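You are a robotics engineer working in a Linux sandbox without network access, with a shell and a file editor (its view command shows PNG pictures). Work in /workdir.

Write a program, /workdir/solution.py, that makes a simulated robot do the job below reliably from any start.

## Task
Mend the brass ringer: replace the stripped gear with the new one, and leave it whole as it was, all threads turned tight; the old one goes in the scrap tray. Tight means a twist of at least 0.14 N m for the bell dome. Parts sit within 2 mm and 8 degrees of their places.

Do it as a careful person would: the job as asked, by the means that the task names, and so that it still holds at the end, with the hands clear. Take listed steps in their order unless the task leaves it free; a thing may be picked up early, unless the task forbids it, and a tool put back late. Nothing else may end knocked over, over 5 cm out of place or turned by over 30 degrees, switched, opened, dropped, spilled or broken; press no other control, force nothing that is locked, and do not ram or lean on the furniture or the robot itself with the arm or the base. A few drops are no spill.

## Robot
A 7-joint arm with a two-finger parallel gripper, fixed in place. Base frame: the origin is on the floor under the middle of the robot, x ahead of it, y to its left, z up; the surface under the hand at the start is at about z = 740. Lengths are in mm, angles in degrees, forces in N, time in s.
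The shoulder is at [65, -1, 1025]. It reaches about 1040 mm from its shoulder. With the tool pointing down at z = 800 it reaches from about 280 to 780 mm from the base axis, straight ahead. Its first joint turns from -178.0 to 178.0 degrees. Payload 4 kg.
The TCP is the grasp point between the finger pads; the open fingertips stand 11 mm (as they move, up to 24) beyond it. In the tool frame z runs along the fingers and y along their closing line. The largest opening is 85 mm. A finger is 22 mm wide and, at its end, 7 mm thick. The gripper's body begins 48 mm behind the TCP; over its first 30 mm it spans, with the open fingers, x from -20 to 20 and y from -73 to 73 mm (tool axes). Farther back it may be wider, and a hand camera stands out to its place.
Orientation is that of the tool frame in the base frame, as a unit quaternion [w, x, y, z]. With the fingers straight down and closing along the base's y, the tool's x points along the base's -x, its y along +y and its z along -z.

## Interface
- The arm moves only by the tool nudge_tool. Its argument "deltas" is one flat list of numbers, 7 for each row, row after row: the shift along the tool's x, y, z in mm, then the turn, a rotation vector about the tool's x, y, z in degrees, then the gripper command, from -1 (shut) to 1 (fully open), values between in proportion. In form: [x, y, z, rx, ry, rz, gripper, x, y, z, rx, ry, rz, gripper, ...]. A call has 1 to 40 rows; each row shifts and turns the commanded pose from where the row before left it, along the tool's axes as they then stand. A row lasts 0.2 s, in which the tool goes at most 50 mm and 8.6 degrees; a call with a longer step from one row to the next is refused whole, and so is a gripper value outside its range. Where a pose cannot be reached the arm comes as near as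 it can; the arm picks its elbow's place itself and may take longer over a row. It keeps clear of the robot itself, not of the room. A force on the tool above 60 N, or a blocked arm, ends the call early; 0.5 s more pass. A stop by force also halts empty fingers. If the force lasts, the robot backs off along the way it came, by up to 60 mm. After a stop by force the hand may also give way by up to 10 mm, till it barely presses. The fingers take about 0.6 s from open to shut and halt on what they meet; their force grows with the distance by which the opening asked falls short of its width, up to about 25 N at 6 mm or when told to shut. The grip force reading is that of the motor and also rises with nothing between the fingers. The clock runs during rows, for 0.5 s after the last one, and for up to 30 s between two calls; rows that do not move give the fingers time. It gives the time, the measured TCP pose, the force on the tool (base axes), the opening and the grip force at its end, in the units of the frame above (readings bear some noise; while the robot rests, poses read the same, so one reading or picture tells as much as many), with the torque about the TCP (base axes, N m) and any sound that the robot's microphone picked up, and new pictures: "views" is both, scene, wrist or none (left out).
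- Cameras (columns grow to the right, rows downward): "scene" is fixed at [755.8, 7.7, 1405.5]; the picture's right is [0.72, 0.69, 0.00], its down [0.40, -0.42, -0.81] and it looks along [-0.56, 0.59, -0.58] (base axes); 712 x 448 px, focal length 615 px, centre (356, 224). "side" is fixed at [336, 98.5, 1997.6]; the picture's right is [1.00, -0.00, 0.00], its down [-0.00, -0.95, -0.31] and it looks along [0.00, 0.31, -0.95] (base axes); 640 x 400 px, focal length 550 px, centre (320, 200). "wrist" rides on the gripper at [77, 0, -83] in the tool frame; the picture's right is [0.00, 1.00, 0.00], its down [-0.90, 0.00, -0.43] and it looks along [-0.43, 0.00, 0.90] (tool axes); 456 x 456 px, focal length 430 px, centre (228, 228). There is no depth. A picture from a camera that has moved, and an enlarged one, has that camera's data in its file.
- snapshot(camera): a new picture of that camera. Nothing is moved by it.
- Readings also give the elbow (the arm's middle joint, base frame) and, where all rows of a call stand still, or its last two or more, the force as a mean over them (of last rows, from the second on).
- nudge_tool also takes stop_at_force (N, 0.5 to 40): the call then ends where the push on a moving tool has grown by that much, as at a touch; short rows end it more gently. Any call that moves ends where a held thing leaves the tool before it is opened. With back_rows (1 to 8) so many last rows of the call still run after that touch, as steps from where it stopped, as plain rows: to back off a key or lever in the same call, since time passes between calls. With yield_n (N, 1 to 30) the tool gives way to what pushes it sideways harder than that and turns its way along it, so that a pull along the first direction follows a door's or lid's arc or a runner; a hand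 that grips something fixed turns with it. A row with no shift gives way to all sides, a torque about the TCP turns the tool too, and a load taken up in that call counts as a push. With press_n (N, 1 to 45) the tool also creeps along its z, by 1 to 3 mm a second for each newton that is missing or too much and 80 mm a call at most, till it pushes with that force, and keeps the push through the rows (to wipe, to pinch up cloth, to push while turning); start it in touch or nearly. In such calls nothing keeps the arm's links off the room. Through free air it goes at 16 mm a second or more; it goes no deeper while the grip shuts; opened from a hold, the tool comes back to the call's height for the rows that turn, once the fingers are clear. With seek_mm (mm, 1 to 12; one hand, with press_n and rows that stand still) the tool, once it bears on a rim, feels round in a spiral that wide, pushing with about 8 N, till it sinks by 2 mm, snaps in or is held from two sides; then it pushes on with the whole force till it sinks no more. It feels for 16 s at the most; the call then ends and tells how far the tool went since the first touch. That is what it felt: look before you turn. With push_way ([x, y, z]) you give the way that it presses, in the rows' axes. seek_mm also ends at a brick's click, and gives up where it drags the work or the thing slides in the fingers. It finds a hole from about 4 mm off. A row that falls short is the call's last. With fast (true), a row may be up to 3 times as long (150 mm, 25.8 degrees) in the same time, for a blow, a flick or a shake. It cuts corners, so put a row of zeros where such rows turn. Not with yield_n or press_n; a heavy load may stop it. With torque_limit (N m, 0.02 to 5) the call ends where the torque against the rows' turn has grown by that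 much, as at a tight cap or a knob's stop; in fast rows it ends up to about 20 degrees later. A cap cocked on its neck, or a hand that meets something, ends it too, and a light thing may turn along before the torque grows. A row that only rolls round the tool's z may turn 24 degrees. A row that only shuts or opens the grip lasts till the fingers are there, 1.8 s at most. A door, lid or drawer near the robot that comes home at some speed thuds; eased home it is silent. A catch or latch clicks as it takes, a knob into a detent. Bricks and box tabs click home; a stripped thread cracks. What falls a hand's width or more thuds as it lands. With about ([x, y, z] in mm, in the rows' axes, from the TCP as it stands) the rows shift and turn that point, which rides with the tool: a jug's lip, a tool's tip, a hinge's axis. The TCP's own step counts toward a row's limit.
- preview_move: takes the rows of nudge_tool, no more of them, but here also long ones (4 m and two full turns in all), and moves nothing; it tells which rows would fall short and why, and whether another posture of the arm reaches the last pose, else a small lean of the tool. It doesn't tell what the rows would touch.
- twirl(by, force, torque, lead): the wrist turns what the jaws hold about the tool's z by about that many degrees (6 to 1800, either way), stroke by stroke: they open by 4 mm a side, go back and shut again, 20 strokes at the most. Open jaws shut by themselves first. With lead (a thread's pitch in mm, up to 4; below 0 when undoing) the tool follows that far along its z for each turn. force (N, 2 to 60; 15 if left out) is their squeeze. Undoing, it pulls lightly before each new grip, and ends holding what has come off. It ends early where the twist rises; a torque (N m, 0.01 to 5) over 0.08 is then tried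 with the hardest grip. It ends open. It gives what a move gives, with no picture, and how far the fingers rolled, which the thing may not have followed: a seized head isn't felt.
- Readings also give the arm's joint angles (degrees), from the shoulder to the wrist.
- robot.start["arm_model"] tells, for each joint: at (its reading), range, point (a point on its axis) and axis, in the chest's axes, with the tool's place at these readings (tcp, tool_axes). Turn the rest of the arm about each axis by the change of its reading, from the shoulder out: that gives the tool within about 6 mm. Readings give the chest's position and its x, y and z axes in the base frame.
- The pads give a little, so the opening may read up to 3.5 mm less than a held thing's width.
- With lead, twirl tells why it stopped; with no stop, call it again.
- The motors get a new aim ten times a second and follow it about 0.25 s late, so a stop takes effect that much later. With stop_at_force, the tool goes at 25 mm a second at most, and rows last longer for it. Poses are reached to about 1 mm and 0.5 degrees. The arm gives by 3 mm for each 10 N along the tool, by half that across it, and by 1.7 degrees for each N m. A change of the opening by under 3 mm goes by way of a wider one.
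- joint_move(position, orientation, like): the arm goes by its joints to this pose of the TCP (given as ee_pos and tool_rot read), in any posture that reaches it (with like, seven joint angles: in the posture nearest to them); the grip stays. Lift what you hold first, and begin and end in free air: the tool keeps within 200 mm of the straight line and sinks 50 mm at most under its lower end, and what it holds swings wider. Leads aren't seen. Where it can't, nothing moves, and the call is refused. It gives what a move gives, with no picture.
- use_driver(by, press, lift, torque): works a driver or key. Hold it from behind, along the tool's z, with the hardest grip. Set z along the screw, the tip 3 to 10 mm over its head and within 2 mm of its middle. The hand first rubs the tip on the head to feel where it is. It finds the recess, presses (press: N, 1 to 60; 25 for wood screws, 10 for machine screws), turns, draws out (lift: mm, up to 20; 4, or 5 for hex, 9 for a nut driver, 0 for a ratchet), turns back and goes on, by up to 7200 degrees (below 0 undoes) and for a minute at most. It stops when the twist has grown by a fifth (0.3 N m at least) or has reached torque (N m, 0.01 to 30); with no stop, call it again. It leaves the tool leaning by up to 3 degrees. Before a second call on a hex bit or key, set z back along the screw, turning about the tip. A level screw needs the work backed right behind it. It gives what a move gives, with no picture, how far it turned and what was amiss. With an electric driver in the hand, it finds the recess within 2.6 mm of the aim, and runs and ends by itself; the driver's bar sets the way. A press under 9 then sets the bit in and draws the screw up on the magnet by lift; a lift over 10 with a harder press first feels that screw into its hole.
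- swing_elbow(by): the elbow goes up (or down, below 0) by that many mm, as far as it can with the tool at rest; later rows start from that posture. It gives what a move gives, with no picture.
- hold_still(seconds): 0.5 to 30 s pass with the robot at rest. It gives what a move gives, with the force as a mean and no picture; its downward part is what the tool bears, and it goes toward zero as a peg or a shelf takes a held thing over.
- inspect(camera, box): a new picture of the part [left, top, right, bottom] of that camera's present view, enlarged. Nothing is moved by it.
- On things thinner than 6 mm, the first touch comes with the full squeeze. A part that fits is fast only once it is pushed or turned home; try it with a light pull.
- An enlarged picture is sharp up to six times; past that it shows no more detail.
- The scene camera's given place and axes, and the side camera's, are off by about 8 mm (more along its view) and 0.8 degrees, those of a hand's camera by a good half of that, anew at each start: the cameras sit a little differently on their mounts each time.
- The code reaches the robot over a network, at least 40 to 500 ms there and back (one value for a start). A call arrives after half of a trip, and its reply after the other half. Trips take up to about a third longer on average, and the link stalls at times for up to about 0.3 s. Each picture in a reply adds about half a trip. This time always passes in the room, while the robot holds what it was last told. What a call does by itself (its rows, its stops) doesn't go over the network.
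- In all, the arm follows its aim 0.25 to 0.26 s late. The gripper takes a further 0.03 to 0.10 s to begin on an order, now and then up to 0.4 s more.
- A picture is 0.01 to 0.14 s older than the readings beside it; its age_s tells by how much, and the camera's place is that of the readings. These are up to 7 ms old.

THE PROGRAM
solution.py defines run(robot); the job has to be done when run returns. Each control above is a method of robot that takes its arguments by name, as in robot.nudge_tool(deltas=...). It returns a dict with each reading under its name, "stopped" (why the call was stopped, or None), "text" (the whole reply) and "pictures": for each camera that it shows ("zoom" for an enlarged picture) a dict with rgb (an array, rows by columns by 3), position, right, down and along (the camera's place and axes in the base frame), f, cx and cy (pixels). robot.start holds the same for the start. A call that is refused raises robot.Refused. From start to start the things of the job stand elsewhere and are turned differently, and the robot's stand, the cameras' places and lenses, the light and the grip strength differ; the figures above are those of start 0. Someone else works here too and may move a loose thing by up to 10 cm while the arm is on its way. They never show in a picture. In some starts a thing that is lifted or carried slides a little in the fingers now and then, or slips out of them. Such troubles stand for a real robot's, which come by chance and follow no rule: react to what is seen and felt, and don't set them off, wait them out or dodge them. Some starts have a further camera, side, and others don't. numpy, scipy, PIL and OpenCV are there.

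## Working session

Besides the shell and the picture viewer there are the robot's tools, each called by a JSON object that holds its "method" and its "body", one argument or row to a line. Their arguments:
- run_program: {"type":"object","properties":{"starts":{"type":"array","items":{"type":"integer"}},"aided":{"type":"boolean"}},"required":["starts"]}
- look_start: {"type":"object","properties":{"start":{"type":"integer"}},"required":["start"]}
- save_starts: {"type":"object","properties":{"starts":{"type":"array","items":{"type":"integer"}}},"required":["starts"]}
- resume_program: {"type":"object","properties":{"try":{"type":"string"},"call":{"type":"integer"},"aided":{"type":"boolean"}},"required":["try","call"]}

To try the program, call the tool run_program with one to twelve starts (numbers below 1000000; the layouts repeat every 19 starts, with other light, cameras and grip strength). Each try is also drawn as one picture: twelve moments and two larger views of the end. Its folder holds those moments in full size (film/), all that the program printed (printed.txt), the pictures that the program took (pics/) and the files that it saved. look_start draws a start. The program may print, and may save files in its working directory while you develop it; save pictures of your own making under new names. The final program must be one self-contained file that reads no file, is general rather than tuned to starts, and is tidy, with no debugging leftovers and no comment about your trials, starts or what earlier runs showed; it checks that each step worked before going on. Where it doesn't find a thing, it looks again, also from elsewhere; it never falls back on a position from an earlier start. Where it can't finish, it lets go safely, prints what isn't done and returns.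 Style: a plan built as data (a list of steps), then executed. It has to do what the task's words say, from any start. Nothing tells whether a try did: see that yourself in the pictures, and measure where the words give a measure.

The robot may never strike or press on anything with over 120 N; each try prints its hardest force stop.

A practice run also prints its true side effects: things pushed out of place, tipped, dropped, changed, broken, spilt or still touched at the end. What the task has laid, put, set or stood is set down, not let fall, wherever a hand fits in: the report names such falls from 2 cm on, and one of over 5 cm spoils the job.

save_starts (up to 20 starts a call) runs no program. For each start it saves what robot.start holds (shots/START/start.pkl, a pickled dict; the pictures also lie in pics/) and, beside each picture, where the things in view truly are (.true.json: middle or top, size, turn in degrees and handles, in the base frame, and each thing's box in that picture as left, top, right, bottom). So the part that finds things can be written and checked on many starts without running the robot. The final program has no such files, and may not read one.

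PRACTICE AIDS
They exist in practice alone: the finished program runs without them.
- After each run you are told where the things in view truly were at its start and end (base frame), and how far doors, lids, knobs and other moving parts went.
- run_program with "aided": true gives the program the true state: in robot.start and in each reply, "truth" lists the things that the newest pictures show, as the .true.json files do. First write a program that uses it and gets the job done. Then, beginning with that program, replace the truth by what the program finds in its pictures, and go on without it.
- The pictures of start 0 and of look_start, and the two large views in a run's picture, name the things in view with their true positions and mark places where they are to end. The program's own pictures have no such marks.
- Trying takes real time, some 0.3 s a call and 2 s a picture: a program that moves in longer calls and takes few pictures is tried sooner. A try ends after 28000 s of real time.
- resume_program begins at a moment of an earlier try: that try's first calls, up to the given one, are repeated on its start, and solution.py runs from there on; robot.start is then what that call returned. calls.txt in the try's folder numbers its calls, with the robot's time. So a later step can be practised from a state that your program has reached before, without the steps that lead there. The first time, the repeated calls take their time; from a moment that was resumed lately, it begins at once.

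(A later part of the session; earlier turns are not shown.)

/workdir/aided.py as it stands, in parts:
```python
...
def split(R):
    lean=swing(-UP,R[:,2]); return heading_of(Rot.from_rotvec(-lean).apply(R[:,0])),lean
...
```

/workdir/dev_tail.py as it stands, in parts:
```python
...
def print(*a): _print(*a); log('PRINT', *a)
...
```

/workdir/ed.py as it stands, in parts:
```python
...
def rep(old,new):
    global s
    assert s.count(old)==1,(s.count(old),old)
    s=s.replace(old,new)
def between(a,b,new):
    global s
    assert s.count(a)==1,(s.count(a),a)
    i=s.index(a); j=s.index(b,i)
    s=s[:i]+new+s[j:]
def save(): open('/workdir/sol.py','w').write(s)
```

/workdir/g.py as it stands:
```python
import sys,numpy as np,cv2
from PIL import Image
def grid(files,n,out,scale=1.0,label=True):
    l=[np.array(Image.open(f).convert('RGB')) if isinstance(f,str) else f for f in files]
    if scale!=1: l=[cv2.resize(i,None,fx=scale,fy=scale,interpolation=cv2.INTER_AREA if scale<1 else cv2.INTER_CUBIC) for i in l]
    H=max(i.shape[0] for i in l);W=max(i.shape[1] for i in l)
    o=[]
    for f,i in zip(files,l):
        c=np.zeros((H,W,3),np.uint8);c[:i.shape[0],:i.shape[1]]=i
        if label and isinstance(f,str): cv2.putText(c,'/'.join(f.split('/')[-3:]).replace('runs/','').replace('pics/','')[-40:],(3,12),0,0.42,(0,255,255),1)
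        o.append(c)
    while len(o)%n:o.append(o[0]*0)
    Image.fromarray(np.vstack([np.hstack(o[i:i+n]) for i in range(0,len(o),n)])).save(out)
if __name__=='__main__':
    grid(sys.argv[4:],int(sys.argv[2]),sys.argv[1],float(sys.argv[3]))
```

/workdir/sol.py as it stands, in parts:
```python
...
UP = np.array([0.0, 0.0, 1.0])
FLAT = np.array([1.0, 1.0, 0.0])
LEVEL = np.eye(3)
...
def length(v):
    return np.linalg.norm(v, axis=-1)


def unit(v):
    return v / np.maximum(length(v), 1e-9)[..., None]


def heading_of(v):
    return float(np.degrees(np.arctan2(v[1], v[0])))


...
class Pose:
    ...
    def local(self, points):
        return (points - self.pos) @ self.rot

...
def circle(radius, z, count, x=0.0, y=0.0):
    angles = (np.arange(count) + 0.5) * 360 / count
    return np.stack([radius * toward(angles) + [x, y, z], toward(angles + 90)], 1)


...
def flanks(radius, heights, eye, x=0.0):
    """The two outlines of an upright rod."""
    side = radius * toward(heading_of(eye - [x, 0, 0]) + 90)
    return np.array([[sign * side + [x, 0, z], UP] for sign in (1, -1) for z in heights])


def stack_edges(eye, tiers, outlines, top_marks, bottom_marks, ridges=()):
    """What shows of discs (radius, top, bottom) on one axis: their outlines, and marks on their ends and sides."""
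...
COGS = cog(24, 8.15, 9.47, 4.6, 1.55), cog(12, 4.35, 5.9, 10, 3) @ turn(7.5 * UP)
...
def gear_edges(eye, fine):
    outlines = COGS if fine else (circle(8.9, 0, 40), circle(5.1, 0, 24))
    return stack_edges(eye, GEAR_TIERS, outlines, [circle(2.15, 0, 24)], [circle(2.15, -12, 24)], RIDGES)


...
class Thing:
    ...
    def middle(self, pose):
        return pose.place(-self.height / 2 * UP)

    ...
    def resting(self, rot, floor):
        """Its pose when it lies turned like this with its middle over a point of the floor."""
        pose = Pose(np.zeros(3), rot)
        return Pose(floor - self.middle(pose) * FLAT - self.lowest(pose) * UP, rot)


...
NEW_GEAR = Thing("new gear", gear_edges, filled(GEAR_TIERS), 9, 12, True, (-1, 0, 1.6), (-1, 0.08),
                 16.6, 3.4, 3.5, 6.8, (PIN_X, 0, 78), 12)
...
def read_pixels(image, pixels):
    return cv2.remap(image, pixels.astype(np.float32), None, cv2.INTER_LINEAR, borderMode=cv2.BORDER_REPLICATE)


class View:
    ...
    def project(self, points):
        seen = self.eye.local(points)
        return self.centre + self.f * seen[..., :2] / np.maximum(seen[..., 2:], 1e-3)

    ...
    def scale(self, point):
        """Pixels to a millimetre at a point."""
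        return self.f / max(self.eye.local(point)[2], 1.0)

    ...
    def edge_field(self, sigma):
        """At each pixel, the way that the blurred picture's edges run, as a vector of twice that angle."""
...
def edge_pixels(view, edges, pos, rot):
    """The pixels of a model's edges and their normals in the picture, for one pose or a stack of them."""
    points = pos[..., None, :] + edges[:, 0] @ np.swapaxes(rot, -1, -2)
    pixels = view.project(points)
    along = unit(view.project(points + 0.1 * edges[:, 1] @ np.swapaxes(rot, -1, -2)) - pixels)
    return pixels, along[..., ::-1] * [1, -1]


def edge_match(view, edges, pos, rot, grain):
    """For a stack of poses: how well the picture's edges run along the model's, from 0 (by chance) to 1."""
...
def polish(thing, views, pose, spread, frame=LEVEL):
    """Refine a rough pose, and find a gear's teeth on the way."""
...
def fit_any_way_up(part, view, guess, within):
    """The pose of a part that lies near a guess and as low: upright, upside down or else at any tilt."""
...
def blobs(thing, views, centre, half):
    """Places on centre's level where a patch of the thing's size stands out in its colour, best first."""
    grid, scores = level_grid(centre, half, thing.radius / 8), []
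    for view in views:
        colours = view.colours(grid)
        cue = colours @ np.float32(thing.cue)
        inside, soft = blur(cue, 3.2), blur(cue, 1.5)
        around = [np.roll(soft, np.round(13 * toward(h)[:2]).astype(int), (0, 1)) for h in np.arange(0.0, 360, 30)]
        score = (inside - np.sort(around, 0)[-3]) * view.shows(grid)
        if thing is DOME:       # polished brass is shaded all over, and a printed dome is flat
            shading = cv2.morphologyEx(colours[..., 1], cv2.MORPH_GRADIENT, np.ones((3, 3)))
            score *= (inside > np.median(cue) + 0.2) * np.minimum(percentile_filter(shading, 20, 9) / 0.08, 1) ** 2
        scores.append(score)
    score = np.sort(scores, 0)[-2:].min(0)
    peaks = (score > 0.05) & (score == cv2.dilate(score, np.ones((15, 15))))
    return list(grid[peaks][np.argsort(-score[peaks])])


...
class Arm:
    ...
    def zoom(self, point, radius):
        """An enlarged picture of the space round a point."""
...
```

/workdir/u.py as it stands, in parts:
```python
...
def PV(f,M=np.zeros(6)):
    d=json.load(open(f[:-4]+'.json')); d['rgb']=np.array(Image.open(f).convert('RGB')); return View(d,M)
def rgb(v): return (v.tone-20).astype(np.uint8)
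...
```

```bash
cd /workdir && sed -n 950,1400p sol.py
```

```text
        low, high = thing.tint
        ring = circle(0.6 * thing.radius, -thing.waist / 2, 24)[:, 0]
        return low < redness(view, pose.place(ring)) - self.table_redness < high

    def guesses(self, thing):
        """Where to look for a thing: where it was, then what shows from ever farther places over the table."""
        if thing in self.places:
            yield self.places[thing]
        else:
            yield from itertools.islice(self.spots(thing, self.survey_views), 2)
        last, visited, tried = self.places.get(thing, self.ringer).pos, [], []
        for count in range(12):
            if count % 2 == 0:
                places = self.map[::16, ::16][self.known_ground()[::16, ::16]]
                places = [p for p in places[self.in_reach(places)] if all(length(p - v) > 150 for v in visited)]
                if not places:
                    return
                visited.append(min(places, key=lambda p: length((p - last) * FLAT)))
            heading = self.arm.easy_heading(visited[-1], self.ringer.yaw + 180 * count)
            views = self.two_views(visited[-1] + 40 * toward(heading), heading, LOOKOUT, self.arm.look)
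            self.bare |= bare_table(views, self.map)
            fresh = (pose for pose in self.spots(thing, views) if sum(length(pose.pos - p) < 8 for p in tried) < 2)
            for pose in itertools.islice(fresh, 3):
                tried.append(pose.pos)
                yield pose
            if count == 0 and thing.width:
                yield thing.resting(LEVEL, self.floor_under(self.ringer.pos))

    def measure(self, thing, guess):
        """The pose of a thing from a close view, or None if it is not near the guess."""
        middle = thing.middle(guess)
        height = max(TRAVEL, guess.pos[2] - self.table + 70) if thing.width else LOOKOUT - 50
        tools = [Pose(self.above(middle, height), hand_down(heading)) for heading in self.headings(middle)]
        self.travel(middle, min(tools, key=partial(self.hidden, guess.pos)).rot, height)
        slack = 20 if length((middle - self.ringer.pos) * FLAT) < 0.01 else 7 + 0.2 * thing.radius
        view = self.arm.zoom(middle, 1.1 * thing.radius + slack + 5)
        if thing.width:
            pose = fit_any_way_up(thing, view, guess, slack)
        else:
            pose = fit(thing, [view], guess, (slack, slack, 0), (5, 5, 5, 1, 1, 10))
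        return pose if pose.match > SEEN and self.has_colour(thing, pose, view) else None

    def locate(self, thing):
        if self.arm.lost is thing:
            self.places[thing], self.arm.lost = thing.resting(LEVEL, self.floor_under(self.arm.tool.pos)), None
        for guess in self.guesses(thing):
            pose = self.measure(thing, guess)
            if pose:
                self.places[thing] = pose
                return pose
        raise Stuck(f"the {thing.name} is nowhere to be seen")

    # ---- handling parts

    def obstacles(self, part, near, within):
        """Points of everything but a part that stands near a point: the solid ones, and those of unknown ground."""
        solid = [self.ringer.place(RINGER_SOLID)]
        solid += [pose.place(thing.solid) for thing, pose in self.places.items() if thing is not part]
        depth = self.distance_to(self.known_ground())[::12, ::12]
        unknown = (self.map[::12, ::12] + UP * np.minimum(1.7 * depth, 265)[..., None])[depth > 10]
        return [points[length((points - near) * FLAT) < within] for points in (np.concatenate(solid), unknown)]

    def crowding(self, part, near):
        """A function that tells how badly the open hand fits in at a pose near a point, and how it strains the arm."""
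        solid, unknown = self.obstacles(part, near, 280)
        boxes = hand_boxes(part.width)
        body = front_corners(boxes[4:])

        def cost(tool):
            gaps = np.append(clearances(boxes, tool.local(solid)), tool.place(body)[:, 2].min() - self.table - 4)
            doubt = np.clip(10 - clearances(boxes[4:], tool.local(unknown)), 0, 20)
            close = np.square(np.maximum(4 - gaps, 0)).sum() + 0.1 * (np.maximum(12 - gaps, 0).sum() + doubt.sum())
            return close + max(self.arm.strain(tool), self.arm.strain(Pose(tool.pos - 50 * tool.axis, tool.rot)))

        return cost

    def grasps(self, part, pose):
        """Poses of the tool for taking a part, each with a cost that is least when it is square to the part's axis."""
        upright = turn(swing(UP, pose.axis)) if pose.tilt > (12 if part is DOME else 4) else LEVEL
        best = pose.yaw if part is STRIKER else self.work_heading()
        tips, floor = front_corners(hand_boxes(part.width)[:4]), part.lowest(pose)
        if length(pose.pos - self.seat(part).pos) < 4:
            ways = lattice([best, best + 180], [0], [0], [0])
        else:
            first = heading_of(pose.axis) if 20 < pose.tilt < 160 else best
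            ways = lattice(first + np.arange(0, 360, 15), np.arange(-180, 180, 10), (0, -5, 5), (0, 2.5))
        for heading, pitch, aside, short in ways:
            rot = upright @ hand_down(heading, pitch)
            (rise, _, drop), lean = rot[2], length(swing(-UP, rot[:, 2]))
            if lean > 66:
                continue
            depth = part.bite - part.waist + 3 * abs(np.sin(np.radians(pitch))) - short
            tool = Pose(pose.place(-part.waist * UP) + rot @ [aside, 0, depth - fingertip(part.width)], rot)
            sunk = max(floor + 1.2 - tool.place(tips)[:, 2].min(), 0)
            slide = min(sunk / abs(rise), 10 - abs(aside)) if abs(rise) > 0.1 else 0
            back = (sunk - slide * abs(rise)) / -drop
            tool.pos = tool.place([slide * np.sign(rise), 0, -back])
            askew = abs(wrap(heading - best, 180)) / (8 if part is STRIKER and pose.tilt < 20 else 90)
            rolling = abs(wrap(heading_of(rot[:, 0]) - self.work_heading())) / 150
            crooked = 0 if part is OLD_GEAR else abs(pitch) / 6
            weak = 0.3 * abs(aside) + short + 4 * max(2 + back - depth, 0)
            yield tool, askew + rolling + crooked + lean / 15 + weak

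    def choose_grasp(self, part, pose):
        crowding = self.crowding(part, pose.pos)

        def trouble(tool):
            failed = sum(length(tool.pos - other.pos) < 4 and length(turn_vector(tool.rot @ other.rot.T)) < 20
                         for other in self.failed_grasps)
            blind = self.hidden(pose.pos, Pose(tool.pos - LAST_LOOK * tool.axis, tool.rot))
            return crowding(tool) + 10 * failed + 3 * blind

        return cheapest(self.grasps(part, pose), trouble)

    def choose_setting(self, part, floor):
        """The tool's pose for setting the held part down over a point, as nearly upright as the hand allows."""
        arm, crowding = self.arm, self.crowding(part, floor)
        tips, present = front_corners(hand_boxes(part.width)[:4]), arm.roll(arm.aim.pos, heading_of(arm.aim.rot[:, 0]))
        choices = []
        for heading, pitch in lattice(self.headings(floor), np.arange(-35, 66, 5)):
            pose = part.resting(hand_down(heading, pitch) @ self.grasp.rot, floor)
            tool = pose * self.grasp.inverse()
            drop = max(floor[2] - tool.place(tips)[:, 2].min(), 0)
            crooked = 0 if part is OLD_GEAR else pose.tilt / 4
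            cost = crooked + abs(pitch) / 15 + drop / 4 + abs(arm.roll(floor, heading) - present) / 90
            choices.append((Pose(tool.pos + drop * UP, tool.rot), cost))

        def trouble(tool):
            pose = tool * self.grasp
            if pose.tilt < 20 or part is OLD_GEAR:
                return crowding(tool)
            rot = hand_down(heading_of(-pose.axis), min(pose.tilt, 60))       # for the grasp that will follow
            return crowding(tool) + min(crowding(Pose(part.middle(pose) - 20 * rot[:, 2], rot)), 5)

        return cheapest(choices, trouble)

    def approach(self, tool, distance):
        """Come in along the tool's axis till this far short of a pose."""
        arm, door = self.arm, self.doorstep(tool, TRAVEL)
        self.travel(door.pos, tool.rot)
        arm.arrive(arm.route((door, 25)))
        arm.arrive(arm.route((Pose(tool.pos - distance * tool.axis, tool.rot), 5)), stop_at_force=6)

    def carry(self, tool):
        """Lift the held part and take it to just over a pose of the tool, no higher than the way needs."""
        arm, part = self.arm, self.arm.held
        load = self.grasp.place(part.solid)
        (x0, y0, _), (x1, y1, front) = load.min(0), load.max(0)
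        boxes = np.vstack([hand_boxes(part.width), (x0, x1, y0, y1, front)]) + (-8, 8, -8, 8, 0)
        corners = np.concatenate([load, front_corners(hand_boxes(part.width))])

        def clear_height(pose):
            near = np.concatenate(self.obstacles(part, pose.pos, 140 + 140 * length(pose.axis * FLAT)))
            z = self.table + TRAY.height + 7 - (corners @ pose.rot[2]).min()
            while z < self.table + TRAVEL and clearances(boxes, (near - pose.pos * FLAT - UP * z) @ pose.rot).min() < 7:
                z += 3
            return z

        lifted = Pose(arm.aim.pos - (part.lift + 3 + 30 * length(arm.aim.axis * FLAT)) * arm.aim.axis, arm.aim.rot)
        way = [lifted] + arm.leg(lifted, tool, 22)
        heights = np.array([clear_height(pose) for pose in way])
        heights = np.minimum(np.maximum.accumulate(heights), np.maximum.accumulate(heights[::-1])[::-1])
        stops = [(Pose(pose.pos * FLAT + UP * z, pose.rot), 30) for pose, z in zip(way, maximum_filter1d(heights, 3))]
        lift = [(lifted, 5)] if arm.aim.pos[2] < heights[0] else []
        arm.arrive(arm.route(*lift, stops[0], *stops))

    def grip(self, part):
        """Find a part and close the fingers on it."""
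        arm = self.arm
        if arm.held is part:
            return
        pose = self.locate(part)
        tool = self.choose_grasp(part, pose)
        arm.fingers(part.width + OPENING)
        self.approach(tool, LAST_LOOK)
        seen = fit(part, [arm.zoom(pose.pos, 1.3 * part.radius + 6)], pose, (2.1, 2.1, 0), (2, 2, 0.5, 0.1, 0.1, 5), spin=6)
        if seen.match < 0.7 * min(pose.match, 0.6):
            if not self.hidden(pose.pos, arm.tool):
                raise Setback(f"the {part.name} is no longer where it was")
            seen = pose
        tool.pos = tool.pos + seen.pos - pose.pos
        self.failed_grasps.append(tool)
        if arm.follow(arm.route((Pose(tool.pos - 20 * tool.axis, tool.rot), 5), (tool, 3)), stop_at_force=4):
            if length(arm.tool.pos - tool.pos) > 2.5:
                raise Setback(f"the fingers met something on their way to the {part.name}")
        else:
            arm.settle(tool.pos, 1.3)
        self.close_on(part, seen)
        self.failed_grasps = []

    def close_on(self, part, pose):
        arm = self.arm
        arm.fingers(part.width - part.squeeze)
        if not arm.opening + 1.8 < arm.gap < part.width + 3:
            arm.fingers(part.width + OPENING)
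            raise Setback(f"the fingers did not close on the {part.name}")
        arm.held = part
        self.grasp = arm.tool.inverse() * pose
        self.grasp.pos[1] = 0

    def see_held(self):
        """Measure the held part, which may have slid in the fingers, and return its pose."""
        arm, part = self.arm, self.arm.held
        guess = arm.tool * self.grasp
        views = [arm.zoom(guess.pos - UP * part.height / 3, 1.2 * part.radius + 8)]
        lean = 0.1 if part is DOME else 5
        pose = fit(part, views, guess, (2.1, 1.1, 0), (2, 1, 0.5, 0.1, lean, 5), spin=6, frame=arm.tool.rot)
        if pose.match < SEEN + 0.15:
            leans = lattice([0], [0] if part is DOME else np.arange(-24, 25, 12), [0])
            slid = fit(part, views, guess, (5, 1.1, 9), (3, 1, 3, 0.1, lean, 5), leans, 6, arm.tool.rot)
            pose = slid if slid.match > pose.match + 0.1 else pose
        if pose.match > 0.3:
            self.grasp = arm.tool.inverse() * pose
        return arm.tool * self.grasp

    def tool_for(self, top, heading):
        """The tool's pose that holds the part upright with its top at a point."""
        rot = hand_down(heading)
        axis = rot @ self.grasp.axis
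        if length(swing(axis, UP)) > 2.5:
            rot = turn(swing(axis, UP)) @ rot
        return Pose(top - rot @ self.grasp.pos, rot)

    def release(self):
        arm, part = self.arm, self.arm.held
        self.places[part], arm.held = arm.tool * self.grasp, None
        arm.fingers(part.width + OPENING)
        self.rise()

    def put_down(self, floor):
        """Carry the held part to a point, lower it till it is felt to stand, and let go."""
        arm, part = self.arm, self.arm.held
        tool = self.choose_setting(part, floor)
        self.carry(tool)
        arm.follow(arm.route((Pose(tool.pos + 7 * UP, tool.rot), 5), (Pose(tool.pos - 6 * UP, tool.rot), 1.5)), stop_at_force=3)
        if arm.tool.pos[2] - tool.pos[2] > 8:
            raise Setback(f"something is in the way of the {part.name}")
        self.release()

    # ---- the steps

    def check_supplies(self):
        self.locate(TRAY)
        self.locate(NEW_GEAR)

    def dome_on_thread(self):
        return Pose(self.above(self.ringer.pos, DOME_TOP + self.undone), LEVEL)

    def straddle_dome(self, roll):
        """Bring the open fingers round the dome on the ringer."""
        arm = self.arm
        pos = self.dome_on_thread().pos + UP * (fingertip(DOME.width) - DOME.bite)
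        tool = Pose(pos, hand_down(arm.azimuth(pos) + roll))
        arm.fingers(DOME.width + OPENING + 4)
        if length(arm.tool.pos - pos) > 8:
            self.approach(tool, 0)
        arm.arrive(arm.route((tool, 5)))
        arm.settle(pos, 1.0)

    def unscrew_dome(self):
        """Turn the dome back stroke by stroke, till a light pull brings it away."""
        arm = self.arm
        if self.dome_is_off:
            return
        for _ in range(10):
            self.straddle_dome(-ROLL_RANGE)
            self.close_on(DOME, self.dome_on_thread())
            arm.nudge([[0, 0, -THREAD_PITCH / 36, 0, 0, -10]] * 30, torque_limit=0.8, yield_n=3)
            self.undone = min(self.undone + THREAD_PITCH * 300 / 360, THREAD_DEPTH)
            low = arm.tool.pos[2]
            arm.nudge([[0, 0, -0.7, 0, 0, 0]] * 8, stop_at_force=6)
            if arm.tool.pos[2] - low > 4:
                self.dome_is_off = True
                return
            arm.held = None
        raise Stuck("the dome does not come off")

    def set_aside(self, part):
        self.grip(part)
        self.put_down(self.free_spot(part))

    def in_tray(self, pose):
        return np.all(abs(self.places[TRAY].local(pose.pos))[:2] < (45, 35))

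    def scrap(self, part):
        self.grip(part)
        self.put_down(self.above(self.places[TRAY].pos, TRAY_FLOOR))
        self.locate(TRAY)
        if not self.in_tray(self.locate(part)):
            raise Setback(f"the {part.name} is not in the tray")

    def inspect_pin(self):
        """Measure the post and the bare pin from close to where the parts will be put on."""
        cup = self.ringer * Pose(UP * CUP_Z, LEVEL)
        self.arm.fingers(85)
        self.approach(Pose(self.above(self.seat(NEW_GEAR).pos, 118), hand_down(self.work_heading())), 0)
        views = [self.arm.zoom(cup.pos + 4 * UP, 32)]
        shifts = lattice(*[np.arange(-1.5, 1.6, 0.25)] * 2, [-0.6, 0, 0.6])
        cup, = likeliest(cup_edges, views, cup, shifts, LEVEL[None], 0.25)
        cup = refine(cup_edges, views, cup, (1, 1, 0.5, 0.01, 0.01, 0.5), (0.5, 0.4, 0.3, 0.3))
        if cup.match < 0.35:
            raise Setback("the bare pin is not to be seen")
        self.ringer = cup * Pose(-UP * CUP_Z, LEVEL)
        self.table = self.ringer.pos[2]

    def held_squarely(self, part):
        """Whether the part sits in the fingers so that they can put it on the ringer."""
        askew = wrap(heading_of(self.grasp.rot[:, 0]), 180) if part is STRIKER else 0
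        bite = fingertip(part.width) - self.grasp.pos[2]
        return (length(swing(-UP, self.grasp.axis)) < 7 and abs(askew) < 25 and abs(self.grasp.pos[0]) < 6
                and part.waist - 1 < bite < part.bite + 2.5)

    def grip_squarely(self, part):
        """Take a part, setting it down and taking it anew till it is the right way up in the fingers."""
        for _ in range(6):
            self.grip(part)
            if self.held_squarely(part):
                return
            self.put_down(self.free_spot(part, 65))
        raise Setback(f"the {part.name} is not the right way up")

    def askew(self, part, pose):
        """How far a part is turned from the way it sits on the ringer."""
        return wrap(pose.yaw - self.ringer.yaw, 180) if part is STRIKER else 0.0

    def line_up(self, part, top):
        """Bring the held part, by sight, upright and with its top at a point."""
        arm = self.arm
        for _ in range(3):
            pose = self.see_held()
            if not self.held_squarely(part):
                raise Setback(f"the {part.name} has shifted in the fingers")
            if length((top - pose.pos) * FLAT) < 0.6 and pose.tilt < 3 and abs(self.askew(part, pose)) < 2:
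                break
            tool = self.tool_for(top, heading_of(arm.tool.rot[:, 0]) - self.askew(part, pose))
            arm.go(tool.pos, tool.rot, 6)

    def put_on(self, part):
        """Lower a part onto its pin or post, giving way sideways, and try round about if it lands on the tip."""
        arm, seat, heading = self.arm, self.seat(part), self.work_heading()
        self.grip_squarely(part)
        hover = seat.pos + UP * (part.lift + 4)
        self.carry(self.tool_for(hover, heading))
        for miss in [np.zeros(3)] * 2 + [1.2 * toward(heading + h) for h in (0.0, 180, 90, 270)]:
            self.line_up(part, hover + miss)
            under_tool = -arm.tool.rot @ self.grasp.pos
            stops = [(Pose(top + miss + under_tool, arm.aim.rot), step) for top, step in ((hover, 5), (seat.pos - 3 * UP, 0.7))]
            arm.follow(arm.route(*stops), stop_at_force=7, yield_n=1.5)
            proud = (arm.tool * self.grasp).pos[2] - seat.pos[2]
            if proud < min(0.6 * part.lift, 3.5):
                return self.release()
            arm.go(arm.tool.pos + UP * (part.lift + 4 - proud), step=2)
        raise Setback(f"the {part.name} does not go on")

    def fit_part(self, part):
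        self.put_on(part)
        pose = self.locate(part)
        error = pose.pos - self.seat(part).pos
        if length(error * FLAT) > 2 or not -5 < error[2] < 2.5 or pose.tilt > 7 or abs(self.askew(part, pose)) > 5:
            raise Setback(f"the {part.name} does not sit in its place")

    def holds_twist(self):
        """Whether the dome stands a twist of TIGHT without turning on."""
        arm = self.arm
        arm.fingers(DOME.width - DOME.squeeze)
        for _ in range(30):
            arm.nudge([[0, 0, 0, 0, 0, 0.4]] + [[0] * 6] * 2)
            if arm.reply["ft_torque"][2] > TIGHT:
                break
        twist = arm.reply["ft_torque"][2]
        arm.fingers(DOME.width + OPENING + 4)
        return twist > TIGHT

    def tighten_dome(self):
        arm = self.arm
        if self.dome_is_off:
            self.fit_part(DOME)
            self.dome_is_off, self.undone = False, THREAD_DEPTH
        for _ in range(8):
            self.straddle_dome(60)
            stopped = arm.note(self.robot.twirl(by=560, force=15, lead=THREAD_PITCH, torque=TIGHT + 0.02))
            self.undone = max(self.undone - abs(arm.reply["fingers rolled"]) / 360 * THREAD_PITCH, 0)
            if stopped:
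                self.straddle_dome(0)
                if self.holds_twist():
                    break
        else:
            raise Stuck("the dome does not come tight")
        self.places[DOME] = self.dome_on_thread()
        if self.undone > THREAD_DEPTH / 2 or self.locate(DOME).pos[2] > self.ringer.pos[2] + DOME_TOP + 2:
            self.unscrew_dome()
            raise Setback("the dome has bound before it was down")

    def withdraw(self):
        self.arm.fingers(85)
        self.rise(LOOKOUT)

    def let_go(self):
        """Leave things safe after giving up."""
        try:
            if self.arm.held:
                self.put_down(self.free_spot(self.arm.held))
            self.rise(LOOKOUT)
        except (Setback, Stuck, self.robot.Refused) as trouble:
            print(f"While letting go: {trouble}")


PLAN = [
    ("survey the ringer", Job.survey),
    ("find the scrap tray and the new gear", Job.check_supplies),
    ("unscrew the dome", Job.unscrew_dome),
    ("set the dome aside", Job.set_aside, DOME),
    ("set the striker aside", Job.set_aside, STRIKER),
    ("put the stripped gear in the scrap tray", Job.scrap, OLD_GEAR),
    ("inspect the bare pin", Job.inspect_pin),
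    ("fit the new gear", Job.fit_part, NEW_GEAR),
    ("fit the striker", Job.fit_part, STRIKER),
    ("put the dome on and screw it tight", Job.tighten_dome),
    ("take the hand away", Job.withdraw),
]


def carry_out(job, words, action, *things):
    """Do one step, trying again after setbacks. Returns whether it is done."""
    for _ in range(TRIES):
        try:
            action(job, *things)
            return True
        except (Setback, job.robot.Refused) as trouble:
            print(f"{words}: {trouble}")
        except Stuck as trouble:
            print(f"{words}: {trouble}")
            break
    return False


def run(robot):
    job = Job(robot)
    for done, step in enumerate(PLAN):
        if not carry_out(job, *step):
            job.let_go()
            print("Not done: " + "; ".join(words for words, *_ in PLAN[done:]))
            return
    print("The ringer is mended.")
```

```bash
cd /workdir && cat dev_tail.py dev_resume.py x2.py; echo ------; cat t44.py; echo -----; cat t42.py; echo ----; cat ed.py u.py lg.sh sh2.py; ls; ls keep/035 keep/035/* | head -60
```

```text
# ---- development logging (not part of the final program)
import time as _time, pickle as _pickle, traceback as _tb
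np.set_printoptions(suppress=True, linewidth=200, precision=2)
_LOG = open('log.txt', 'w')
def log(*a): _print(*a, file=_LOG, flush=True)
class _Robot:
    def __init__(s, robot): s._r = robot; s.start = robot.start; s.Refused = robot.Refused; s.n = 0; s.truth = {}
    def __getattr__(s, name):
        f = getattr(s._r, name)
        def call(**kw):
            s.n += 1; r = f(**kw)
            for t in r.get('truth') or []: s.truth[t['name']] = t
            o = {k: v for k, v in kw.items() if k != 'deltas'}
            if name in ('snapshot', 'inspect'):
                log(f'  #{s.n}', name, [(t['name'], t.get('centre'), t.get('tilt'), t.get('yaw')) for t in r.get('truth') or [] if 'gear' in t['name'] or 'bell' in t['name']])
            else:
                log(f'  #{s.n}', r['time'], name[:5], len(kw.get('deltas', [])) // 7, o or '', r['ee_pos'], 'F', r['contact_force'], 'Tz', r['ft_torque'][2], 'gap', r['finger_gap'], 'j7', r['joint angles'][6], r.get('fingers rolled', ''), (r['stopped'] or '')[:90])
            return r
        return call
def _show(v):
    if isinstance(v, Pose): return f'<{v.pos} tilt {v.tilt:.1f} to {heading_of(v.axis):.0f} x {heading_of(v.rot[:,0]):.1f} m {v.match:.2f}>'
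    if isinstance(v, Thing): return v.name
    if isinstance(v, (np.ndarray, float, bool, np.bool_, tuple)): return str(v)[:90]
    return '' if v is not None else 'None'
def _wrap(owner, name, n=2):
    f = owner[name] if isinstance(owner, dict) else getattr(owner, name)
    def g(*a, **k):
        t = _time.process_time(); r = f(*a, **k)
        log(name, *[_show(v) for v in a[:n]], '->', _show(r), f'{_time.process_time()-t:.1f}s' * (isinstance(owner, dict))); return r
    owner.__setitem__(name, g) if isinstance(owner, dict) else setattr(owner, name, g)
for _n, _k in (('fit', 3), ('calibrate', 0), ('fit_any_way_up', 1)): _wrap(globals(), _n, _k)
for _n in ('measure', 'choose_grasp', 'choose_setting', 'free_spot', 'see_held', 'held_squarely', 'holds_twist'): _wrap(Job, _n)
_follow = Arm.follow
def _f(self, poses, **o):
    a = self.aim; t = self.tool; r = _follow(self, poses, **o)
    if not r and 'yield_n' not in o: log('     ERR', round(float(length(poses[-1].pos - a.pos)), 1), self.tool.pos - poses[-1].pos, t.pos - a.pos, turn_vector(self.tool.rot @ poses[-1].rot.T))
    return r
Arm.follow = _f
_carry_out = carry_out
def carry_out(job, words, *a):
    log('=====', words, job.robot.n)
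    try: return _carry_out(job, words, *a)
    except Exception: print(_tb.format_exc()[-900:]); return False
    finally:
        log('ringer', _show(job.ringer), 'table', job.table, 'offset', job.arm.offset, 'mount', list(job.arm.mount.round(3)))
        state = {k: v for k, v in vars(job).items() if k not in ('robot', 'arm', 'places', 'survey_views', 'map', 'ringer', 'grasp')}
        _pickle.dump(dict(state=state, mount=job.arm.mount, offset=job.arm.offset, ringer=job.ringer and (job.ringer.pos, job.ringer.rot)), open('state.pkl', 'wb'))
_print = print
def print(*a): _print(*a); log('PRINT', *a)
_run = run
def run(robot): _run(_Robot(robot))


# ---- development: pick up an earlier try
def restore(robot, run_dir, layout, places=()):
    start = _pickle.load(open(f'/workdir/shots/{layout}/start.pkl', 'rb'))
    saved = _pickle.load(open(f'/workdir/runs/{run_dir}/state.pkl', 'rb'))
    now = robot.hold_still(seconds=0.5)
    robot.start = {**start, **{k: v for k, v in now.items() if k != 'pictures'}}
    job = Job(robot)
    vars(job).update(saved['state'])
    job.ringer = Pose(*saved['ringer'])
    job.map = level_grid(job.ringer.pos, MAP_HALF, 1.0)
    job.arm.mount, job.arm.offset = saved['mount'], saved['offset']
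    job.arm.note(now); job.arm.opening = min(job.arm.gap, 85)
    for thing, (x, y, z, yaw) in dict(places).items():
        job.places[thing] = Pose(np.array([x, y, z], float), turn(UP * yaw))
    return job
def run(robot):
    robot = _Robot(robot)
    job = restore(robot, '032_start1', 1, {DOME: (406, 366, 763, 0), STRIKER: (213, 466, 754, 16), TRAY: (472, 483.6, 762, -6), NEW_GEAR: (265, 325, 752, 0)})
    carry_out(job, 'fit', Job.fit_part, NEW_GEAR)
------
from u import *
M=pickle.load(open('runs/032_start1/state.pkl','rb'))['mount']
fs=sorted(glob.glob('keep/035/*zoom.png'))
ims=[]
for k,fl in ((3,(178,375,740)),(5,(183,374,740)),(4,(330,468,806)),(6,(282,463,806)),(8,(195,557,740)),(10,(199,553,740))):
    v=PV(fs[k],M)
    t=time.time(); q=fit_any_way_up(NEW_GEAR,v,NEW_GEAR.resting(LEVEL,np.array(fl,float)),20 if k==4 else 9)
    print(k,NEW_GEAR.middle(q),round(q.tilt),round(float(q.match),2),round(time.time()-t,1))
    ims.append(draw(v,gear_edges,q,500/v.size[0]))
Image.fromarray(np.vstack([np.hstack(ims[:3]),np.hstack(ims[3:])])).save('v/a.png')
-----
from u import *
M=pickle.load(open('runs/032_start1/state.pkl','rb'))['mount']
fs=sorted(glob.glob('keep/033/*zoom.png'))
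vs=[PV(f,M) for f in fs]
for k,v in enumerate(vs):
    th,fl=(NEW_GEAR,np.array([265,325,740.])) if k<5 else (STRIKER,np.array([215,463,740.]))
    t=time.time(); q=fit_any_way_up(th,v,th.resting(LEVEL,fl),9)
    print(k,q.pos,round(q.tilt),round(float(q.match),2),round(time.time()-t,1))
t=time.time(); q=fit_any_way_up(NEW_GEAR,vs[5],NEW_GEAR.resting(LEVEL,np.array([215,463,740.])),9); print(q.match,time.time()-t)
t=time.time(); q=fit_any_way_up(STRIKER,vs[0],STRIKER.resting(LEVEL,np.array([265,325,740.])),11); print(q.match,time.time()-t)
----
s=open('/workdir/sol.py').read()
def rep(old,new):
    global s
    assert s.count(old)==1,(s.count(old),old)
    s=s.replace(old,new)
def between(a,b,new):
    global s
    assert s.count(a)==1,(s.count(a),a)
    i=s.index(a); j=s.index(b,i)
    s=s[:i]+new+s[j:]
def save(): open('/workdir/sol.py','w').write(s)
from sol import *
import pickle,glob,json,time,os
from g import grid
from PIL import Image
np.set_printoptions(suppress=True,linewidth=200,precision=2)
M0=np.array([1.97,-3.12,-5.07,-0.17,0.11,-0.2])
def V(f,M=M0): return View(pickle.load(open(f,'rb'))['pic'],M)
def PV(f,M=np.zeros(6)):
    d=json.load(open(f[:-4]+'.json')); d['rgb']=np.array(Image.open(f).convert('RGB')); return View(d,M)
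def rgb(v): return (v.tone-20).astype(np.uint8)
def draw(v,model,p,k=1,im=None):
    if im is None: im=cv2.resize(rgb(v),None,fx=k,fy=k,interpolation=cv2.INTER_CUBIC)
    for q in v.project(p.place(model(p.local(v.eye.pos),True)[:,0])): cv2.circle(im,tuple(int(round(t)) for t in (q+.5)*k-.5),1,(255,0,255),-1)
    return im
def truth(s):
    T={}
    for f in glob.glob(f'shots/{s}/pics/*.true.json'):
        for t in json.load(open(f))['things']: T[t['name']]=t
    return T
#!/bin/bash
# lg.sh RUN [from-pattern] [to-pattern]   (G=name keeps that thing's truth)
f=$(ls -d runs/$1 runs/$1_* 2>/dev/null | head -1)/log.txt
awk -v a="${2:-=====}" -v b="${3:-NEVER}" '$0~a{p=1} p&&$0~b{exit} p' $f | grep -v " ERR " | sed -E -e "s/(inspect|snapshot) .*\('${G:-NONE}', (\[[^]]*\], [^)]*)\).*/\1 TRUE \2/" -e "s/\[\('.*//" -e 's/ mount \[.*//' -e 's/stopped in row/STOP/' -e 's/: the force on the tool changed.*//' -e "s/'stop_at_force'/sf/" -e 's/ m 0.00>/>/g' -e 's/ Tz [-0-9.]*//' | cut -c1-${W:-170}
"""sh2.py RUN out.png [size] [indices]: contact sheet of the zoom pictures"""
import sys,glob,cv2,numpy as np
fs=sorted(glob.glob(f'runs/{sys.argv[1]}/pics/*zoom.png'),key=lambda f:int(f.split('/')[-1].split('_')[0]))
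size=int(sys.argv[3]) if len(sys.argv)>3 else 400
idx=[int(a) for a in sys.argv[4:]] or range(len(fs))
ims=[]
for i in idx:
    im=cv2.resize(cv2.imread(fs[i]),(size,size),interpolation=cv2.INTER_AREA); cv2.putText(im,str(i),(5,20),0,0.7,(0,0,255),2); ims.append(im)
k=min(1600//size,len(ims))
while len(ims)%k: ims.append(ims[0]*0)
cv2.imwrite(sys.argv[2],np.vstack([np.hstack(ims[i:i+k]) for i in range(0,len(ims),k)]))
aided.py
body.py
cal.py
dev_resume.py
dev_tail.py
e2.py
e3.py
e4.py
ed.py
edit1.py
exp1.py
g.py
head.py
keep
lg.sh
lib0.py
m.py
pics
runs
sh2.py
sheet.py
shots
sol.py
sol_v1.py
sol_v2.py
solution.py
sq.py
start0
t1.py
t10.py
t11.py
t2.py
t3.py
t30.py
t31.py
t32.py
t4.py
t40.py
t41.py
t42.py
t43.py
t44.py
t5.py
t6.py
t7.py
t8.py
t9.py
u.py
v
vis.py
x1.py
x2.py
keep/035/146_zoom.json
keep/035/146_zoom.png
keep/035/152_zoom.json
keep/035/152_zoom.png
keep/035/161_zoom.json
keep/035/161_zoom.png
keep/035/163_wrist.json
keep/035/163_wrist.png
keep/035/166_wrist.json
keep/035/166_wrist.png
keep/035/168_zoom.json
keep/035/168_zoom.png
keep/035/170_zoom.json
keep/035/170_zoom.png
keep/035/173_wrist.json
keep/035/173_wrist.png
keep/035/175_wrist.json
keep/035/175_wrist.png
keep/035/177_zoom.json
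keep/035/177_zoom.png
keep/035/179_zoom.json
keep/035/179_zoom.png
keep/035/182_zoom.json
keep/035/182_zoom.png
keep/035/184_wrist.json
keep/035/184_wrist.png
keep/035/186_wrist.json
keep/035/186_wrist.png
keep/035/188_zoom.json
keep/035/188_zoom.png
keep/035/194_zoom.json
keep/035/194_zoom.png
keep/035/196_zoom.json
keep/035/196_zoom.png
keep/035/202_zoom.json
keep/035/202_zoom.png
keep/035/204_zoom.json
keep/035/204_zoom.png
keep/035/210_zoom.json
keep/035/210_zoom.png
keep/035/212_zoom.json
keep/035/212_zoom.png
keep/035/217_zoom.json
keep/035/217_zoom.png
keep/035/220_zoom.json
keep/035/220_zoom.png
keep/035/225_zoom.json
keep/035/225_zoom.png
keep/035/227_zoom.json
keep/035/227_zoom.png
keep/035/233_zoom.json
keep/035/233_zoom.png

keep/035:
146_zoom.json
146_zoom.png
152_zoom.json
152_zoom.png
161_zoom.json
161_zoom.png
```

```bash
cd /workdir && cat sol.py dev_tail.py > solution.py && python t44.py
```

```text
3 [179.37 378.34 748.68] 90 0.41 2.7
5 [179.24 378.54 748.62] 90 0.43 3.6
4 [338.2  455.95 818.56] 108 0.21 6.4
6 [290.27 466.67 816.28] 111 0.17 3.6
8 [186.98 553.97 747.42] 87 0.25 3.5
10 [189.12 554.26 747.7 ] 88 0.23 3.4
```

View /workdir/v/a.png

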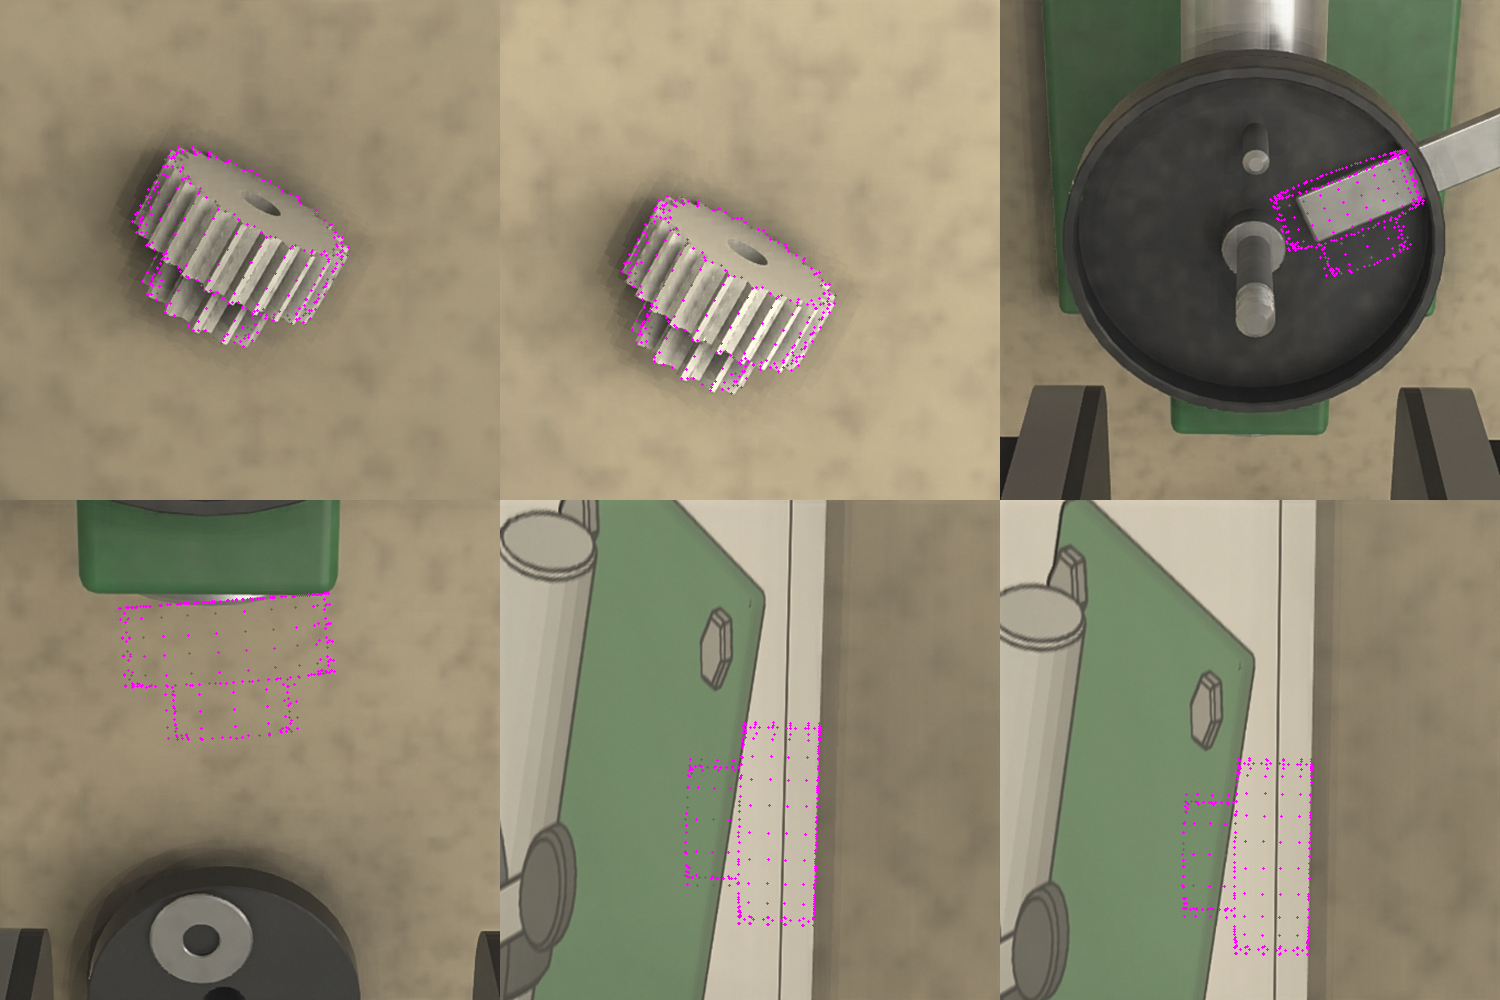

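```bash
cd /workdir && cat > t45.py <<'E'
from u import *
import sol
M=pickle.load(open('runs/032_start1/state.pkl','rb'))['mount']
fs=sorted(glob.glob('keep/035/*zoom.png'))
for k,fl in ((3,(178,375,740)),(5,(183,374,740))):
    v=PV(fs[k],M)
    q=fit_any_way_up(NEW_GEAR,v,NEW_GEAR.resting(LEVEL,np.array(fl,float)),9)
    eye=q.local(v.eye.pos); print('slant',unit(eye)[2])
    E=gear_edges(eye,True)
    ways=v.edge_field(round(max(0.12*v.scale(q.pos),0.9),1))
    px,n=edge_pixels(v,E,q.pos[None],q.rot[None]); nx,ny=n[...,0],n[...,1]
    due=np.stack([nx*nx-ny*ny,2*nx*ny],-1)
    sc=(read_pixels(ways,px)*due).sum(-1)[0]
    vert=abs(E[:,1,2])>0.9
    for name,m in (('ridge',vert),('z0',~vert&(abs(E[:,0,2])<.1)),('z7 big',~vert&(abs(E[:,0,2]+7)<.1)&(length(E[:,0]*FLAT)>7)),('z7 small',~vert&(abs(E[:,0,2]+7)<.1)&(length(E[:,0]*FLAT)<7)),('z12',~vert&(abs(E[:,0,2]+12)<.1))):
        print(name,m.sum(),sc[m].mean() if m.any() else 0)
    im=cv2.resize(rgb(v),None,fx=2.5,fy=2.5,interpolation=cv2.INTER_CUBIC)
    for p,s_ in zip(px[0],sc): cv2.circle(im,tuple(int(round(t)) for t in (p+.5)*2.5-.5),3,(0,255,0) if s_>0.5 else (255,255,0) if s_>0 else (255,0,0),-1)
    c=(v.project(NEW_GEAR.middle(q))*2.5).astype(int)
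    Image.fromarray(im[c[1]-330:c[1]+330,c[0]-330:c[0]+330]).save(f'v/s{k}.png')
Image.fromarray(np.hstack([np.array(Image.open(f'v/s{k}.png')) for k in (3,5)])).save('v/a.png')
E
python t45.py
```

```text
slant 0.2512738153817187
ridge 114 0.6976730651786154
z0 96 0.3247355849914071
z7 big 59 0.1712741070747504
z7 small 0 0
z12 33 0.15714038209611575
slant 0.27518028422196283
ridge 111 0.6733235420500056
z0 96 0.3584985222151997
z7 big 59 0.23174875349617252
z7 small 0 0
z12 33 0.2746139250191917
```

View /workdir/v/a.png

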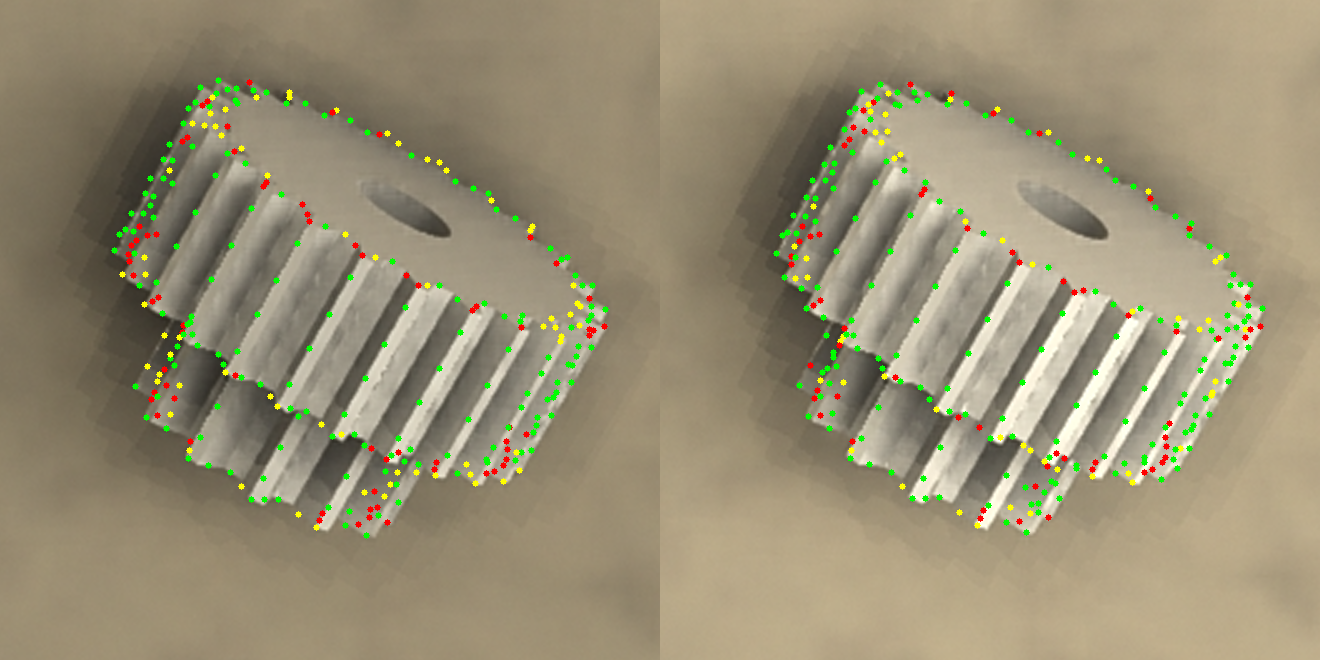

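```bash
cd /workdir && python - <<'E'
from ed import *
between('def stack_edges(','DOME_SKIN =','''def stack_edges(eye, tiers, outlines, top_marks, bottom_marks, ridges=()):
    """What shows of discs (radius, top, bottom) on one axis: their outlines, and marks on their ends and sides."""
    slant = unit(eye)[2]
    edges = top_marks if slant > 0.2 else bottom_marks if slant < -0.2 else []
    for (radius, top, bottom), outline in zip(tiers, outlines):
        edges = edges + [outline + [z * UP, 0 * UP] for z, facing in ((top, slant), (bottom, -slant)) if facing > -0.7]
    if abs(slant) < 0.7:
        edges += [flanks(radius, np.linspace(bottom + 0.5, top - 0.5, 8), eye) for radius, top, bottom in tiers]
        edges += ridges
    edges = np.concatenate(edges)
    edges = edges[abs(edges[:, 1] @ unit(eye)) < 0.75]
    rays = edges[:, None, 0] + np.arange(0.5, 40)[:, None] * unit(eye - edges[:, None, 0])
    inside = [(length(rays * FLAT) < radius - 1) & (rays[..., 2] < top) & (rays[..., 2] > bottom)
              for radius, top, bottom in tiers]
    return edges[~np.any(inside, (0, 2))]


''')
save()
E
python t44.py; python t42.py
python - <<'E'
from ed import *
rep("outlines = COGS if fine else (","outlines = COGS if fine and abs(unit(eye)[2]) > 0.4 else (")
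open('/workdir/sol_b.py','w').write(s if False else __import__('ed').s)
E
sed 's/from u import \*/import sys,sol_b; sys.modules["sol"]=sol_b\nfrom u import */' t44.py > t44b.py; python t44b.py
```

```text
3 [179.59 381.83 747.97] 103 0.24 2.5
5 [177.33 377.18 750.33] 102 0.26 2.5
4 [342.03 454.81 813.51] 71 0.25 4.6
6 [290.68 471.77 816.53] 109 0.16 3.2
8 [203.64 560.26 751.14] 90 0.14 3.2
10 [202.3  554.29 747.8 ] 48 0.09 3.0
0 [266.31 327.72 740.39] 180 0.95 0.7
1 [266.51 327.77 740.34] 180 0.98 0.8
2 [266.89 327.25 740.45] 180 0.98 0.7
3 [267.1  327.23 740.58] 180 0.95 0.6
4 [266.38 327.7  740.22] 180 0.88 0.8
5 [211.87 466.74 753.19] 0 0.9 1.2
6 [211.85 467.35 754.23] 5 0.86 1.0
7 [212.98 467.07 754.15] 5 0.95 1.0
8 [212.99 466.63 754.33] 1 0.91 0.8
9 [211.59 466.37 753.72] 0 0.9 1.0
0.16616813601467764 3.0748820304870605
0.09433162435161241 8.86382532119751
3 [182.08 379.83 749.63] 86 0.31 3.7
5 [182.17 381.7  748.98] 62 0.33 3.9
4 [336.88 452.33 814.76] 119 0.35 6.6
6 [290.43 472.21 815.91] 109 0.2 3.4
8 [203.81 560.24 750.78] 89 0.2 3.5
10 [208.94 561.25 751.16] 104 0.15 3.2
```

```bash
cd /workdir && grep -n "def stack_edges" -A 16 sol.py && cat > t46.py <<'E'
from u import *
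import sol, importlib.util
# the earlier model gives the reference pose
src=open('solution.py').read().split('# ---- development logging')[0]
open('sol_a.py','w').write(src)
import sol_a, sol_b
M=pickle.load(open('runs/032_start1/state.pkl','rb'))['mount']
fs=sorted(glob.glob('keep/035/*zoom.png'))
for k,fl in ((3,(178,375,740)),(5,(183,374,740))):
    v=PV(fs[k],M)
    q=sol_a.fit_any_way_up(sol_a.NEW_GEAR,v,sol_a.NEW_GEAR.resting(LEVEL,np.array(fl,float)),9)
    print(k,'ref',q.match, q.tilt, heading_of(q.axis))
    for name,m in (('a',sol_a),('new',sol),('b',sol_b)):
        p=m.polish(m.NEW_GEAR,[v],m.Pose(q.pos,q.rot),(5,5,5,10,10,10))
        eye=q.local(v.eye.pos)
        print('  ',name,'polished',round(p.match,2),round(p.tilt),'rough',[round(float(m.edge_match(v,m.gear_edges(eye,False),q.pos[None],q.rot[None],g)[0]),2) for g in (0.3,0.45,0.66,0.9)],len(m.gear_edges(eye,False)))
E
python t46.py
```

```text
169:def stack_edges(eye, tiers, outlines, top_marks, bottom_marks, ridges=()):
170-    """What shows of discs (radius, top, bottom) on one axis: their outlines, and marks on their ends and sides."""
171-    slant = unit(eye)[2]
172-    edges = top_marks if slant > 0.2 else bottom_marks if slant < -0.2 else []
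173-    for (radius, top, bottom), outline in zip(tiers, outlines):
174-        edges = edges + [outline + [z * UP, 0 * UP] for z, facing in ((top, slant), (bottom, -slant)) if facing > -0.7]
175-    if abs(slant) < 0.7:
176-        edges += [flanks(radius, np.linspace(bottom + 0.5, top - 0.5, 8), eye) for radius, top, bottom in tiers]
177-        edges += ridges
178-    edges = np.concatenate(edges)
179-    edges = edges[abs(edges[:, 1] @ unit(eye)) < 0.75]
180-    rays = edges[:, None, 0] + np.arange(0.5, 40)[:, None] * unit(eye - edges[:, None, 0])
181-    inside = [(length(rays * FLAT) < radius - 1) & (rays[..., 2] < top) & (rays[..., 2] > bottom)
182-              for radius, top, bottom in tiers]
183-    return edges[~np.any(inside, (0, 2))]
184-
185-
3 ref 0.41166757095039813 90.04986956178269 -28.346037830738844
   a polished 0.41 90 rough [0.47, 0.54, 0.53, 0.46] 195
   new polished 0.49 90 rough [0.55, 0.57, 0.51, 0.45] 168
   b polished 0.52 91 rough [0.55, 0.57, 0.51, 0.45] 168
5 ref 0.4344638770641648 89.95300658275495 -28.12082607247057
   a polished 0.43 90 rough [0.43, 0.51, 0.51, 0.45] 192
   new polished 0.52 90 rough [0.53, 0.55, 0.5, 0.42] 165
   b polished 0.47 91 rough [0.53, 0.55, 0.5, 0.42] 165
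```

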